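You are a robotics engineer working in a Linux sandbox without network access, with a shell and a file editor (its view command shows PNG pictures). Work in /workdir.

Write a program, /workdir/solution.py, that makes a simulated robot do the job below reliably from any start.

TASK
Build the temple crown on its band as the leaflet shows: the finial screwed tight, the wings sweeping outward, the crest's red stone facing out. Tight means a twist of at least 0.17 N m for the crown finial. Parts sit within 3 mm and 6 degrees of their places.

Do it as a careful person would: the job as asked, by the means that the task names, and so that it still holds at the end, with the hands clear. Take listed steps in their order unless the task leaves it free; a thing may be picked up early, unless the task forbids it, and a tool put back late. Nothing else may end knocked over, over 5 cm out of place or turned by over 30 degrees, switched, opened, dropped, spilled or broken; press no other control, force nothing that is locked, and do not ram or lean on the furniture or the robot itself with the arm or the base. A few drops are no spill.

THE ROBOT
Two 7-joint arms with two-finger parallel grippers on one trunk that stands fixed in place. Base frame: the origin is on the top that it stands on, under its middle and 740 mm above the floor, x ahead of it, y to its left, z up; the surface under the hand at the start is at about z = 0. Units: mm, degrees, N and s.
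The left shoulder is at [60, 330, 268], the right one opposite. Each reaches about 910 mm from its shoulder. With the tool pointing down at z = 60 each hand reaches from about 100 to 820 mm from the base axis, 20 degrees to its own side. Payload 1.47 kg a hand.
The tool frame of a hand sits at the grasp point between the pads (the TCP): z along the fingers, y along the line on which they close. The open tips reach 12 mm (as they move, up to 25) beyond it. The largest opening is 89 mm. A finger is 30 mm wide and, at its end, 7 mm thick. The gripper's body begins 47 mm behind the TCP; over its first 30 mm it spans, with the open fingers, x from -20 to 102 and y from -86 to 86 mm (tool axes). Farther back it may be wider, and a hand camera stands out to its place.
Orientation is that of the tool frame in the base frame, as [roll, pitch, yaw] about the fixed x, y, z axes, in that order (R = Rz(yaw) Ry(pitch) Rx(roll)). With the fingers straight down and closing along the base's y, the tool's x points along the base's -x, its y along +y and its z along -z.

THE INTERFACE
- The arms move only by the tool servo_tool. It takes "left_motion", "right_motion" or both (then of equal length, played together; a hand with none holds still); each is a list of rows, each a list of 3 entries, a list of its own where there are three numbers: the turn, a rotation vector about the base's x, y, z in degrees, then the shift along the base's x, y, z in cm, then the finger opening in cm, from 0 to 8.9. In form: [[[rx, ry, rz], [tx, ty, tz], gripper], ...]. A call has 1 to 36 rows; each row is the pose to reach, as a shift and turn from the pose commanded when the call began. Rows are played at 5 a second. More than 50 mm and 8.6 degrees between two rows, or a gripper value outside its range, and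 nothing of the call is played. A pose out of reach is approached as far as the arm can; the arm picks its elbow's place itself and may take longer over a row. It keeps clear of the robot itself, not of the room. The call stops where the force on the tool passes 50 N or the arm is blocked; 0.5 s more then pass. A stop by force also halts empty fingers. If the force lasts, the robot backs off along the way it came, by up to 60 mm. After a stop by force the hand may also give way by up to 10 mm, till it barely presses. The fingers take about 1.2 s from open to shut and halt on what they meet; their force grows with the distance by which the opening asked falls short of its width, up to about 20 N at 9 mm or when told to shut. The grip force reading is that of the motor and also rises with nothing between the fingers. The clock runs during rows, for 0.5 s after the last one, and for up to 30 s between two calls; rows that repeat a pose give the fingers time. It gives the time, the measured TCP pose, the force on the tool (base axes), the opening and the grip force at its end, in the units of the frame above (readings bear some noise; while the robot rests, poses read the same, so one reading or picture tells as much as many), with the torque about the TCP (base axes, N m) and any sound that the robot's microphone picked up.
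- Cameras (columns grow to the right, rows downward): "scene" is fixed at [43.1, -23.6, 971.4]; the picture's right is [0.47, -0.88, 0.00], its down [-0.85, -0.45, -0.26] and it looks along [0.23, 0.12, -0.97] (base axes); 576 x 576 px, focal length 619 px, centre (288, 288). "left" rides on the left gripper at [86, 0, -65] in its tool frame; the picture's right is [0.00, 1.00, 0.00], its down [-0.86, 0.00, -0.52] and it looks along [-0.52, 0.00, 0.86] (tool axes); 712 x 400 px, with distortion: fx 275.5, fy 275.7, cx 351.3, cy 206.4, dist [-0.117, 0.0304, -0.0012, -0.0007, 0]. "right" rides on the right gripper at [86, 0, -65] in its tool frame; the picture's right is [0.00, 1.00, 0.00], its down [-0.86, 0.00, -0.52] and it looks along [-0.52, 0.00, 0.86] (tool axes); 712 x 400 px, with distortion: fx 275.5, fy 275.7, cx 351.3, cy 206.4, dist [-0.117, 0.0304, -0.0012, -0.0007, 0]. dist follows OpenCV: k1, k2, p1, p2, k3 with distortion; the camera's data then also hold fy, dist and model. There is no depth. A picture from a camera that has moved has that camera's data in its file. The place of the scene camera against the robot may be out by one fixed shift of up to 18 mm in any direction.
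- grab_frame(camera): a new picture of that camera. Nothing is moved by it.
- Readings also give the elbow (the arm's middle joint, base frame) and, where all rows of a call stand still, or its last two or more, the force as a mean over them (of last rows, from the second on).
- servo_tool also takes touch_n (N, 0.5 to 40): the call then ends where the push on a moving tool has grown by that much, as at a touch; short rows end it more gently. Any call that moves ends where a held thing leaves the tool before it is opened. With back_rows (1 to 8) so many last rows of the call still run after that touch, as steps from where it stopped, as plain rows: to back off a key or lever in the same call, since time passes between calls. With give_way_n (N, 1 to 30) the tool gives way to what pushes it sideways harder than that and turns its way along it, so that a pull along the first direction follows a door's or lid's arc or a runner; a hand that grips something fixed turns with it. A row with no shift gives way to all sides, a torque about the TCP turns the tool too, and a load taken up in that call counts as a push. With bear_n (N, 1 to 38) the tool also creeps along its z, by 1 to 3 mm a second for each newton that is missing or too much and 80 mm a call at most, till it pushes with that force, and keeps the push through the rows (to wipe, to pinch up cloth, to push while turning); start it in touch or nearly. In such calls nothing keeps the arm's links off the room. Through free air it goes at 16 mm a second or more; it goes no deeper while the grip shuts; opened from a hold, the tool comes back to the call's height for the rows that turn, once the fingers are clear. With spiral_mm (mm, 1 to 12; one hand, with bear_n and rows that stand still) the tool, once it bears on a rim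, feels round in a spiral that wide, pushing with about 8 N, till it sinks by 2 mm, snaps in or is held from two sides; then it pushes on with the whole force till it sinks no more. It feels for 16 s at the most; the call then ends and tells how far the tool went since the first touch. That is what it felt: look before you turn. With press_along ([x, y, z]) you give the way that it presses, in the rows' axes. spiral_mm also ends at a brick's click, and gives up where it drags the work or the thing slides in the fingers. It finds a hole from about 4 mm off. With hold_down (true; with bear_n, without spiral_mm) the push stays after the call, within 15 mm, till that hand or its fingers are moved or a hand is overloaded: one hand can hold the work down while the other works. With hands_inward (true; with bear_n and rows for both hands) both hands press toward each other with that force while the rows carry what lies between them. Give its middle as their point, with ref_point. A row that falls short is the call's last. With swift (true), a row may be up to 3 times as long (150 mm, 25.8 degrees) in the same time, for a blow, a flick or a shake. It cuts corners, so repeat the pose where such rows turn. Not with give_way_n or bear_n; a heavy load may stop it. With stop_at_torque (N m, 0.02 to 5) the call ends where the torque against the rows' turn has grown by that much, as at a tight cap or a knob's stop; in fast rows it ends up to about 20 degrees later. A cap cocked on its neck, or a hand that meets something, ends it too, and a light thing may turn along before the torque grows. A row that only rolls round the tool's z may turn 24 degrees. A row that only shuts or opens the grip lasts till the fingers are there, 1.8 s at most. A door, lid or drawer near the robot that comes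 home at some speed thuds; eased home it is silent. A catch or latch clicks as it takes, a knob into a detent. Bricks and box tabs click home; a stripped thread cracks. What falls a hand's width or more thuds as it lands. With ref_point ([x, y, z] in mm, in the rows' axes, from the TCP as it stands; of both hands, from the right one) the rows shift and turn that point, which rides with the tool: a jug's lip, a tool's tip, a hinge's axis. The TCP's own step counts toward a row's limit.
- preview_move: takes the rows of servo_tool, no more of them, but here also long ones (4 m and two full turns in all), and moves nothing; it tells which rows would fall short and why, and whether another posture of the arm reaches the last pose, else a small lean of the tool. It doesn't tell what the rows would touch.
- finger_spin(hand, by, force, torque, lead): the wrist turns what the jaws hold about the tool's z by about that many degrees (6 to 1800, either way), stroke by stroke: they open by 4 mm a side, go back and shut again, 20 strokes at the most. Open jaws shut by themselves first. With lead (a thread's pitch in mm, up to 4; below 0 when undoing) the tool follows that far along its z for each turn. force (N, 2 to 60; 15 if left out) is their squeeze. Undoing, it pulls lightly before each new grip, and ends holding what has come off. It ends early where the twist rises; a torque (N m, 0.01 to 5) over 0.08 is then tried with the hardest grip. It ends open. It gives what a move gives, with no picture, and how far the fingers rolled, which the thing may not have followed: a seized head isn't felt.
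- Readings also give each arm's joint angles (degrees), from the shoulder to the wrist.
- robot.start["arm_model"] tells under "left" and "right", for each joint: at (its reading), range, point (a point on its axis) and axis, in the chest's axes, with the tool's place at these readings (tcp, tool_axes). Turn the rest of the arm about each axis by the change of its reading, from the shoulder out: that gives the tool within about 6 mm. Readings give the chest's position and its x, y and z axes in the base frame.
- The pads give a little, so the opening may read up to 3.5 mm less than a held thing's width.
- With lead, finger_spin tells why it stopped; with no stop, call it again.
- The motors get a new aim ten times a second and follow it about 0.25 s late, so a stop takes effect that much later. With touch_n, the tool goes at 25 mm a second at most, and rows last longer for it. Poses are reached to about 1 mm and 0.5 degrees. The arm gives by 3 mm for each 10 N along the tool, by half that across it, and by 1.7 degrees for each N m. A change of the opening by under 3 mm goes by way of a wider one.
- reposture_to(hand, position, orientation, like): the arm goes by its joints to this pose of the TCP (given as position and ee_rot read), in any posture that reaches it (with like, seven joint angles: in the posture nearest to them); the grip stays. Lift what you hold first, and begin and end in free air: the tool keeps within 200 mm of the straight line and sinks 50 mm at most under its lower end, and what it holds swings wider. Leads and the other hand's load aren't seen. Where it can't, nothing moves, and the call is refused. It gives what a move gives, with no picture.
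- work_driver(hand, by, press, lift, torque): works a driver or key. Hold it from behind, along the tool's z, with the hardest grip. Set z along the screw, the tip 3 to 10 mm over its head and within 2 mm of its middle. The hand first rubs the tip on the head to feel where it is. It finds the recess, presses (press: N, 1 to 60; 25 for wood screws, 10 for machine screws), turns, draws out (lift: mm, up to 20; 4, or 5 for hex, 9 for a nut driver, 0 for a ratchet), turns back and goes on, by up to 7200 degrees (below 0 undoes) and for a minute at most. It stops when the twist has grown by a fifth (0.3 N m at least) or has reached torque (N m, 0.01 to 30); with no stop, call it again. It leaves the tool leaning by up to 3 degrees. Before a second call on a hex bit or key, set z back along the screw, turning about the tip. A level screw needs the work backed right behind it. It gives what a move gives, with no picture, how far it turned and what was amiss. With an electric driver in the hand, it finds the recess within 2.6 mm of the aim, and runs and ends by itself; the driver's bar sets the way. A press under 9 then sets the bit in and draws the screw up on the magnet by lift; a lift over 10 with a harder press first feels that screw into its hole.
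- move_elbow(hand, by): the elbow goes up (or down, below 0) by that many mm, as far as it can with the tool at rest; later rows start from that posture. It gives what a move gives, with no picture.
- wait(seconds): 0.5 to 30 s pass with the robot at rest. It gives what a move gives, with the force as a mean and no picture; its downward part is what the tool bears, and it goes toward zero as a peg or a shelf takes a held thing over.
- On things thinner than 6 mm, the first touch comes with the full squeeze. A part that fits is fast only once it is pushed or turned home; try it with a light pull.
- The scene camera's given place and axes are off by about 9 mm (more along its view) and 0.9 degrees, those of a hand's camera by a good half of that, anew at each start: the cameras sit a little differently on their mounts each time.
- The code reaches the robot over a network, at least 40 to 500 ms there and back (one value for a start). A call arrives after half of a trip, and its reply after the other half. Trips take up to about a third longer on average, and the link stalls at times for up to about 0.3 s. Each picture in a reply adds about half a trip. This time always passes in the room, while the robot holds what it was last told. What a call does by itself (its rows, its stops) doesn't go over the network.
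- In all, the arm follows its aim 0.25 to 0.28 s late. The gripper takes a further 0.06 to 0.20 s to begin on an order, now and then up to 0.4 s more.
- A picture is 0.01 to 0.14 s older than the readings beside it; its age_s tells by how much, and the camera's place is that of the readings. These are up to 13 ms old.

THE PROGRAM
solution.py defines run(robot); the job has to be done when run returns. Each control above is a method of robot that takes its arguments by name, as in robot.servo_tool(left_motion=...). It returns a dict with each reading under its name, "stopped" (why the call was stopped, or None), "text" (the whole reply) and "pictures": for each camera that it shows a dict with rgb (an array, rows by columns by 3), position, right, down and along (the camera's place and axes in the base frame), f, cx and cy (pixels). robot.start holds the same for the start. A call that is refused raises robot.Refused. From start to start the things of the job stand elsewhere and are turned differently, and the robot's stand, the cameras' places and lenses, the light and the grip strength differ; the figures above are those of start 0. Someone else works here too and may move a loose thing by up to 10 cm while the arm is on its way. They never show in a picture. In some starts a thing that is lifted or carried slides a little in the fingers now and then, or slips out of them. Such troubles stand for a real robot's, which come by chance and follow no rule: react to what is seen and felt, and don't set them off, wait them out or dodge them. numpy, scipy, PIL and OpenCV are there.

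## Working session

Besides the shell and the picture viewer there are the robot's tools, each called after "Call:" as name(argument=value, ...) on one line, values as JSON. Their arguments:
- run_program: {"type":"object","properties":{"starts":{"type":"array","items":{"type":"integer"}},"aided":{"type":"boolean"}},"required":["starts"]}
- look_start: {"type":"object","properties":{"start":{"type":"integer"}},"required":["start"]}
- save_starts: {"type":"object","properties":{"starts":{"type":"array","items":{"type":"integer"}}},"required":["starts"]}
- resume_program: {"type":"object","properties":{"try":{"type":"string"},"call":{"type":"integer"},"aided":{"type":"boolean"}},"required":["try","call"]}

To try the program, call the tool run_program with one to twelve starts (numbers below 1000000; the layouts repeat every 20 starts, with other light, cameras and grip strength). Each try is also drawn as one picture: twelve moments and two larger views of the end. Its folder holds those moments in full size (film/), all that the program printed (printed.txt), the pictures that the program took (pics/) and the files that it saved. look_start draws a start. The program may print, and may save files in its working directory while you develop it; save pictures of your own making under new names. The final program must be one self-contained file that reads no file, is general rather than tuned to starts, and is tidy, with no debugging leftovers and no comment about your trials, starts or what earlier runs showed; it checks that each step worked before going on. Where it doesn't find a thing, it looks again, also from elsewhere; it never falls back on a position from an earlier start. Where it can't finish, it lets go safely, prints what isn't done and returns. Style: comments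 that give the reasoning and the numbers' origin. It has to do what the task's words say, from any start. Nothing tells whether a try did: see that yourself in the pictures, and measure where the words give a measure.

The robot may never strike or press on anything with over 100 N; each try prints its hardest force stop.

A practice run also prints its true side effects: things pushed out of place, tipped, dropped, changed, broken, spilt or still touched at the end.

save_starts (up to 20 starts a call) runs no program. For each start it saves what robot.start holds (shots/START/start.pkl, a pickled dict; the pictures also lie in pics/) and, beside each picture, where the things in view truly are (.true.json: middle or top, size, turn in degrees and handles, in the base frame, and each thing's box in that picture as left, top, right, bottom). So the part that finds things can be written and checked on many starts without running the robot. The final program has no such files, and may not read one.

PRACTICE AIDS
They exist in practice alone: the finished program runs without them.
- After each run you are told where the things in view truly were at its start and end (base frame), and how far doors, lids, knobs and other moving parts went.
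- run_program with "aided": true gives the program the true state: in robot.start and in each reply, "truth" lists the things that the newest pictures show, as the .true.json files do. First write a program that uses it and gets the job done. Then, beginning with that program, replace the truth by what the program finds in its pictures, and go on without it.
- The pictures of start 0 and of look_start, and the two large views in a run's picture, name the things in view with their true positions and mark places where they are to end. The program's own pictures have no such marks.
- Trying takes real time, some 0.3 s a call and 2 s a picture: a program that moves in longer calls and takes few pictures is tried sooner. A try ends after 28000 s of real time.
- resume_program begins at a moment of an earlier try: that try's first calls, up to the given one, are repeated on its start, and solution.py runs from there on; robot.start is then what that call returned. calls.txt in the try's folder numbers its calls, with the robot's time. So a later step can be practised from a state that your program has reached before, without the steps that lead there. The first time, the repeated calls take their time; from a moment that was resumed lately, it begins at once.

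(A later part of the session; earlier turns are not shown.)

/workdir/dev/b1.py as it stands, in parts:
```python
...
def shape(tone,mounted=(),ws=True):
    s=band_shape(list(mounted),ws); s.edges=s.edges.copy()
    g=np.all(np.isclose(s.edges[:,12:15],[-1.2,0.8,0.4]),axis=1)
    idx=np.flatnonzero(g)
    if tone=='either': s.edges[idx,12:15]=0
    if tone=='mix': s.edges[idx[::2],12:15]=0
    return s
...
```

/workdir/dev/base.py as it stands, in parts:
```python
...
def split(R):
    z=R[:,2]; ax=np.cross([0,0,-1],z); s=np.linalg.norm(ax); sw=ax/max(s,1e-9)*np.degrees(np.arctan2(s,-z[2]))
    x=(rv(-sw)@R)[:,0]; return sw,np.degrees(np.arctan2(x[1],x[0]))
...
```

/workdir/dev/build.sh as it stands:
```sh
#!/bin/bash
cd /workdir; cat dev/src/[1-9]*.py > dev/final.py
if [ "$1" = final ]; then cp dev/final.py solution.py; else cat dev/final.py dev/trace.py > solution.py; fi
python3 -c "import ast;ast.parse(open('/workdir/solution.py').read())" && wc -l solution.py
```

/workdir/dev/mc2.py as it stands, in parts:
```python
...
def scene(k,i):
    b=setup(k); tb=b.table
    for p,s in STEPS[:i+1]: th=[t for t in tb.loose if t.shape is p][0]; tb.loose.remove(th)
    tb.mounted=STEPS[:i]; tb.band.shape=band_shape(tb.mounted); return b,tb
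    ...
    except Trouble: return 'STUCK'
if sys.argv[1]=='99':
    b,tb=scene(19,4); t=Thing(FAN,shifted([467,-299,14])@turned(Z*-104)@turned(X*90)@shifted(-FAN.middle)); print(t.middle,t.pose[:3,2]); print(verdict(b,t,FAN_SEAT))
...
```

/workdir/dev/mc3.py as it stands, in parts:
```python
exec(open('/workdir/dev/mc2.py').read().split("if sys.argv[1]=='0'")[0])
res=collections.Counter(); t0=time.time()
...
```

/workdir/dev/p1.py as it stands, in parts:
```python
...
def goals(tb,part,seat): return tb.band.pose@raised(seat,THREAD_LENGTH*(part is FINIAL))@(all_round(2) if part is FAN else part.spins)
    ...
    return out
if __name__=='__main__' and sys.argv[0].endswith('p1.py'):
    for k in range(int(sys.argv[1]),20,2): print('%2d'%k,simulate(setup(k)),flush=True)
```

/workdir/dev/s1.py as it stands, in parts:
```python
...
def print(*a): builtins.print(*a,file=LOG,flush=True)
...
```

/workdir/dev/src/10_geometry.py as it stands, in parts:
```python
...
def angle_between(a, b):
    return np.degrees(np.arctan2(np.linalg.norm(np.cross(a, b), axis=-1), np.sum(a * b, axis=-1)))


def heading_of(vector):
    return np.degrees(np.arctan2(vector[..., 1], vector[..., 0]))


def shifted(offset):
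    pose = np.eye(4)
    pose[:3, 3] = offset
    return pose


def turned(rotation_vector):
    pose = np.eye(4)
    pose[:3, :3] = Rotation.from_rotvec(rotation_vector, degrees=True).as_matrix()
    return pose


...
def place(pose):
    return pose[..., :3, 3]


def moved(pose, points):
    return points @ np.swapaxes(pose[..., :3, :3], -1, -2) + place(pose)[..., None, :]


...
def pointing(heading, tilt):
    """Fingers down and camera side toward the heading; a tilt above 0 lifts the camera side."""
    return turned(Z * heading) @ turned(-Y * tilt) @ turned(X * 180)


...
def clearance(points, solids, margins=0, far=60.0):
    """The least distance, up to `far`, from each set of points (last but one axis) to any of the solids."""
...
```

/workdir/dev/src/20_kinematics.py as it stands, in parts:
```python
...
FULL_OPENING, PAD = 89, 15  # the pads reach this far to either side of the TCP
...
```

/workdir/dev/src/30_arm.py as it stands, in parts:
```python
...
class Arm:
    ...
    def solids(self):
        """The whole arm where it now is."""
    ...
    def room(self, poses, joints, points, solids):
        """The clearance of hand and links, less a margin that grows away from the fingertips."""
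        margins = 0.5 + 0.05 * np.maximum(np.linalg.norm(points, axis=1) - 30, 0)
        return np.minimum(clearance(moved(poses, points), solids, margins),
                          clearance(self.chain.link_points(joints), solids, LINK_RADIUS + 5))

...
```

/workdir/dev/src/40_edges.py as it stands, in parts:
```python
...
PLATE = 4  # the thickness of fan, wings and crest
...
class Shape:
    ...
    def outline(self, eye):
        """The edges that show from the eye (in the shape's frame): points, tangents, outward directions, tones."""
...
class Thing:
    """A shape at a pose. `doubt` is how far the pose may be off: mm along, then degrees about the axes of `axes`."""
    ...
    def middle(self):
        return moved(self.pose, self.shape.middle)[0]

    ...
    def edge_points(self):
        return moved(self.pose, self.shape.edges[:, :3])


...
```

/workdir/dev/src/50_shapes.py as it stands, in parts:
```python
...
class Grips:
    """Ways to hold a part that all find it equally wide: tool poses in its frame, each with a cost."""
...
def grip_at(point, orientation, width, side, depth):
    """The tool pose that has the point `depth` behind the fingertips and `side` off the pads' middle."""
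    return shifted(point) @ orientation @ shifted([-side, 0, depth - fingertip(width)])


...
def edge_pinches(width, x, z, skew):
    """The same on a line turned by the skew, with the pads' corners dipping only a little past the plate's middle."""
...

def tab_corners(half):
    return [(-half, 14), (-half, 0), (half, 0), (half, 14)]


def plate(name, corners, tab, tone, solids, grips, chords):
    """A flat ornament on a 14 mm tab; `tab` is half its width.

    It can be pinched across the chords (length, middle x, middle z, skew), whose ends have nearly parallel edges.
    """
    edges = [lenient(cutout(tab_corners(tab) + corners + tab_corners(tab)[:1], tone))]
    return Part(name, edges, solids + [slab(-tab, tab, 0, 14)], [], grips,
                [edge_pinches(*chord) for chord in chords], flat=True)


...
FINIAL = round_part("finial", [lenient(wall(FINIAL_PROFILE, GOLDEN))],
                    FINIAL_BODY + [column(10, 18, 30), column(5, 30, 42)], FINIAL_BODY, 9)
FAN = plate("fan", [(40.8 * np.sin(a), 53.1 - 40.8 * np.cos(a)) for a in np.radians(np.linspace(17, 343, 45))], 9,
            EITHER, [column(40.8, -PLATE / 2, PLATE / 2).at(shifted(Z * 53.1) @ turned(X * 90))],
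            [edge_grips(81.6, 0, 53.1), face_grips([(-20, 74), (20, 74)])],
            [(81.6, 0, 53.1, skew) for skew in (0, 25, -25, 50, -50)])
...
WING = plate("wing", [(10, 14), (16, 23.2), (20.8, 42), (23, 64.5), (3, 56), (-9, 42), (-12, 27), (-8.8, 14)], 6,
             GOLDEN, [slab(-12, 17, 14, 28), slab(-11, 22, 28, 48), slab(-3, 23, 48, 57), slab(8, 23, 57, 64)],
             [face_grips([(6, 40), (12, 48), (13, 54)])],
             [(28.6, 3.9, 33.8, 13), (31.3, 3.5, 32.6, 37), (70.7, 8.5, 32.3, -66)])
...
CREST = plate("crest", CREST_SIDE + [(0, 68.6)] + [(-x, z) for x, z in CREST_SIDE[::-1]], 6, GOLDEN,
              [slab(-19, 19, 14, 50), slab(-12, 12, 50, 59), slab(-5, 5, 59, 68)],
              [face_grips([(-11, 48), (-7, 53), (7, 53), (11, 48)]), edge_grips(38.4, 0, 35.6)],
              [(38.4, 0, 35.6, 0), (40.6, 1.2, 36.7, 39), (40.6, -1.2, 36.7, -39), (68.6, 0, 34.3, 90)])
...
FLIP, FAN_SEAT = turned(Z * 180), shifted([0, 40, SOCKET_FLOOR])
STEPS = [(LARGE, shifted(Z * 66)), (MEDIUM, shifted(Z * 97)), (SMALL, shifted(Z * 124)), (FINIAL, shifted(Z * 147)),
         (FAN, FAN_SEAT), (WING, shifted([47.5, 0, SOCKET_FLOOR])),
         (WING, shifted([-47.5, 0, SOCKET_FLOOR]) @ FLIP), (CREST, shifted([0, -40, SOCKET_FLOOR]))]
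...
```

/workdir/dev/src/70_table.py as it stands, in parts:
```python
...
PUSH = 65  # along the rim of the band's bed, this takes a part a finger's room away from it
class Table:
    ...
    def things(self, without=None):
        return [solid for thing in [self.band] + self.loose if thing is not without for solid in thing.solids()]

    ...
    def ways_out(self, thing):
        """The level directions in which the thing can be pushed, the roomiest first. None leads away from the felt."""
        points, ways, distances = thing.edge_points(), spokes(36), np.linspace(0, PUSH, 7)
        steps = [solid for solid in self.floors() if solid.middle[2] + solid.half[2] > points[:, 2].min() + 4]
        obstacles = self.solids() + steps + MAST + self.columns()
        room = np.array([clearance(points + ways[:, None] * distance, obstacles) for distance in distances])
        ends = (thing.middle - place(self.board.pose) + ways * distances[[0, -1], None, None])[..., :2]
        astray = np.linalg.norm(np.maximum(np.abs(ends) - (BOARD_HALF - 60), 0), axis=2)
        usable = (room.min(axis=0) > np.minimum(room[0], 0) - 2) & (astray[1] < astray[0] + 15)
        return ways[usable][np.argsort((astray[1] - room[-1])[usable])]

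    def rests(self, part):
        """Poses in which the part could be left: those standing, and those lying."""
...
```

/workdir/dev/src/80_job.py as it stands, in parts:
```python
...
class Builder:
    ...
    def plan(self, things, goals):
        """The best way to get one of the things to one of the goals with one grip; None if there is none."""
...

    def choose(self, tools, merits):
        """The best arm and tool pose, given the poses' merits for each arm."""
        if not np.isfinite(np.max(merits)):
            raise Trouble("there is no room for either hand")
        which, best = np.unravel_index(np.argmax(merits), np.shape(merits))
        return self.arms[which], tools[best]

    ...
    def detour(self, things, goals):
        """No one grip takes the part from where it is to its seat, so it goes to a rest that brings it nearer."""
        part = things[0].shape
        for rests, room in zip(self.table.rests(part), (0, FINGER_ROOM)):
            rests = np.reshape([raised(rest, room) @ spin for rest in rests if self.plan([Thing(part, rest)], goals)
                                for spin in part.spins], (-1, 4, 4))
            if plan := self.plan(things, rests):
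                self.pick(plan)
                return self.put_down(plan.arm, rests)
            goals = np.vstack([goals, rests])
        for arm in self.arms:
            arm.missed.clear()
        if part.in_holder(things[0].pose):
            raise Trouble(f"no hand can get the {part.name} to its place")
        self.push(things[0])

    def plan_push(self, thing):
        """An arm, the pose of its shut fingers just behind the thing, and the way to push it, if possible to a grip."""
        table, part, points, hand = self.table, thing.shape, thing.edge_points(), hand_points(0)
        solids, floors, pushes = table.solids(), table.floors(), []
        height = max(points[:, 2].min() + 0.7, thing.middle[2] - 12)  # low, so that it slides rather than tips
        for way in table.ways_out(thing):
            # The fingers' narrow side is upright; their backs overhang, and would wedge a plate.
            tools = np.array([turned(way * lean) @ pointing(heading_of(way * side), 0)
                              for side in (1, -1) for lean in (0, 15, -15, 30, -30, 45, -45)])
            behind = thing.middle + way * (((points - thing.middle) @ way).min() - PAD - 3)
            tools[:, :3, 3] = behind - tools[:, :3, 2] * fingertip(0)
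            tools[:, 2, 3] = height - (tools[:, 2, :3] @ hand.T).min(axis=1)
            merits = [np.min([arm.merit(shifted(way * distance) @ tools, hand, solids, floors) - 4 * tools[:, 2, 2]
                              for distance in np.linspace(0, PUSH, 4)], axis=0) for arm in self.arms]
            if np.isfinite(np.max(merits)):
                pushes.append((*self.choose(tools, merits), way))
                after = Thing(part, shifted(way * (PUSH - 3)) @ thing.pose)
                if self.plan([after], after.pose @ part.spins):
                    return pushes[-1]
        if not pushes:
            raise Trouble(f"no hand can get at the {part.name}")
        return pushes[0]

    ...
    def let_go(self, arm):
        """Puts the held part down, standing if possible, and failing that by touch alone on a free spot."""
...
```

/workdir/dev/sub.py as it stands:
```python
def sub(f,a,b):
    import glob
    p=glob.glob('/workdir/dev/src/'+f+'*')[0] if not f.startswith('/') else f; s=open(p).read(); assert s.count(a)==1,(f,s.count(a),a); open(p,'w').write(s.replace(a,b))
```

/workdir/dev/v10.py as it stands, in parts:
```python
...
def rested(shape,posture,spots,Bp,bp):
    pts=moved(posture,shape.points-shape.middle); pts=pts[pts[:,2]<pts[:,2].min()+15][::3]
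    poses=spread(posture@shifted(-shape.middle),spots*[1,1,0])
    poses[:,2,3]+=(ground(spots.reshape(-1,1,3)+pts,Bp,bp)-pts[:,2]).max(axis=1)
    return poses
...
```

Call:
run_program(starts=[79,53], aided=true)

```text
start 79: the program ran to its end; ended at 2077 s after 1164 calls; force stops 0; side effects: none; picture: runs/040_start79/film.png
truly, at the start (base frame, mm): bedded crown band middle [342.0, -89.0, 85.0], turned 104.0 degrees; large crown tier middle [133.0, 9.0, 22.0], turned 170.0 degrees; medium crown tier middle [230.0, 157.0, 26.0], turned 47.0 degrees; small crown tier middle [341.0, -228.0, 24.0], turned -96.0 degrees; round crown fan middle [355.0, -300.0, 60.0], turned -90.0 degrees; leaf crest middle [195.0, -300.0, 48.0], turned -90.0 degrees; crown wing middle [275.0, -255.0, 46.0], turned -90.0 degrees; crown wing middle [275.0, -355.0, 46.0], turned -90.0 degrees; crown finial middle [294.0, 132.0, 33.0], turned 81.0 degrees; crown leaflet middle [608.0, -179.0, 133.0], turned -90.0 degrees; red work board middle [320.0, -100.0, 13.0], turned -90.0 degrees; blue work t-shirt middle [299.0, 341.0, 50.0]; yellow polishing cloth middle [541.0, 291.0, 20.0]; washing basket middle [385.0, 344.0, 30.0], turned -90.0 degrees
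truly, at the end (base frame, mm): bedded crown band middle [342.0, -89.0, 85.0], turned 104.0 degrees; large crown tier middle [342.0, -89.0, 81.0], turned 171.0 degrees; medium crown tier middle [342.0, -89.0, 110.0], turned 114.0 degrees; small crown tier middle [342.0, -88.0, 135.0], turned 6.0 degrees; round crown fan middle [303.0, -99.0, 94.0], turned 103.0 degrees; leaf crest middle [318.0, -32.0, 67.0], turned -89.0 degrees; crown wing middle [355.0, -140.0, 80.0], turned -76.0 degrees; crown wing middle [331.0, -37.0, 80.0], turned 104.0 degrees; crown finial middle [342.0, -89.0, 168.0], turned -23.0 degrees; folded blue t-shirt middle [346.0, -586.0, 29.0], turned -89.0 degrees; folded blue t-shirt middle [359.0, -584.0, 9.0], turned -91.0 degrees; wooden cloth tray middle [355.0, 545.0, 10.0], turned 0.0 degrees
truly, parts that move: red gift box inner wall turns from 90 (shut) to 0 (open) degrees: -0 at the start, -0 to -0 on the way, -0 at the end; red gift box wall top turns from 90 (shut) to 0 (open) degrees: -0 at the start, -0 to -0 on the way, -0 at the end; red gift box front wall turns from 90 (shut) to 0 (open) degrees: -0 at the start, -0 to -0 on the way, -0 at the end; red gift box left front ear turns from 90 (shut) to 0 (open) degrees: -0 at the start, -0 to -0 on the way, -0 at the end
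Trouble: the finial is no longer where it was
Trouble: forced drop of fan
Trouble: forced drop of fan
Trouble: the fan had to be put down for a new grip
Trouble: forced drop of crest
Trouble: no hand can get at the crest
Trouble: no hand can get at the crest
DEV CAP

start 53: the program ran to its end; ended at 2235 s after 1339 calls; force stops 0; side effects: none; picture: runs/040_start53/film.png
truly, at the start (base frame, mm): bedded crown band middle [184.0, -17.0, 85.0], turned 16.0 degrees; large crown tier middle [406.0, 166.0, 28.0], turned 82.0 degrees; medium crown tier middle [415.0, -59.0, 26.0], turned -84.0 degrees; small crown tier middle [123.0, 145.0, 12.0], turned 81.0 degrees; round crown fan middle [355.0, -200.0, 60.0], turned -90.0 degrees; leaf crest middle [195.0, -200.0, 48.0], turned -90.0 degrees; crown wing middle [275.0, -155.0, 46.0], turned -90.0 degrees; crown wing middle [275.0, -255.0, 46.0], turned -90.0 degrees; crown finial middle [244.0, 298.0, 33.0], turned 106.0 degrees; crown leaflet middle [600.0, -69.0, 133.0], turned -92.0 degrees; red work board middle [320.0, 0.0, 13.0], turned -90.0 degrees; folded blue t-shirt middle [346.0, -486.0, 29.0], turned -89.0 degrees; folded blue t-shirt middle [359.0, -484.0, 9.0], turned -91.0 degrees; yellow polishing cloth middle [541.0, 391.0, 20.0]; washing basket middle [385.0, 444.0, 30.0], turned -90.0 degrees
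truly, at the end (base frame, mm): bedded crown band middle [184.0, -17.0, 85.0], turned 16.0 degrees; large crown tier middle [184.0, -16.0, 81.0], turned -155.0 degrees; medium crown tier middle [184.0, -16.0, 110.0], turned 161.0 degrees; small crown tier middle [184.0, -17.0, 135.0], turned -57.0 degrees; round crown fan middle [172.0, 22.0, 94.0], turned -164.0 degrees; leaf crest middle [196.0, -55.0, 82.0], turned 17.0 degrees; crown wing middle [234.0, -3.0, 80.0], turned 16.0 degrees; crown wing middle [134.0, -32.0, 80.0], turned -164.0 degrees; crown finial middle [184.0, -17.0, 168.0], turned 175.0 degrees; wooden cloth tray middle [355.0, 645.0, 10.0], turned 0.0 degrees; folded blue t-shirt middle [346.0, -486.0, 29.0], turned -89.0 degrees; blue work t-shirt middle [299.0, 441.0, 50.0]; folded blue t-shirt middle [359.0, -484.0, 9.0], turned -91.0 degrees; red gift box inner wall middle [375.0, 1082.0, 2.0], turned to -0.0 degrees (shut 90.0, open 0.0)
truly, parts that move: red gift box inner wall turns from 90 (shut) to 0 (open) degrees: -0 at the start, -0 to -0 on the way, -0 at the end
Trouble: forced drop of fan
Trouble: forced drop of fan
Trouble: forced drop of crest
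Trouble: the crest had to be put down for a new grip
Trouble: the crest had to be put down for a new grip
Trouble: the crest had to be put down for a new grip
The crown is built.
```

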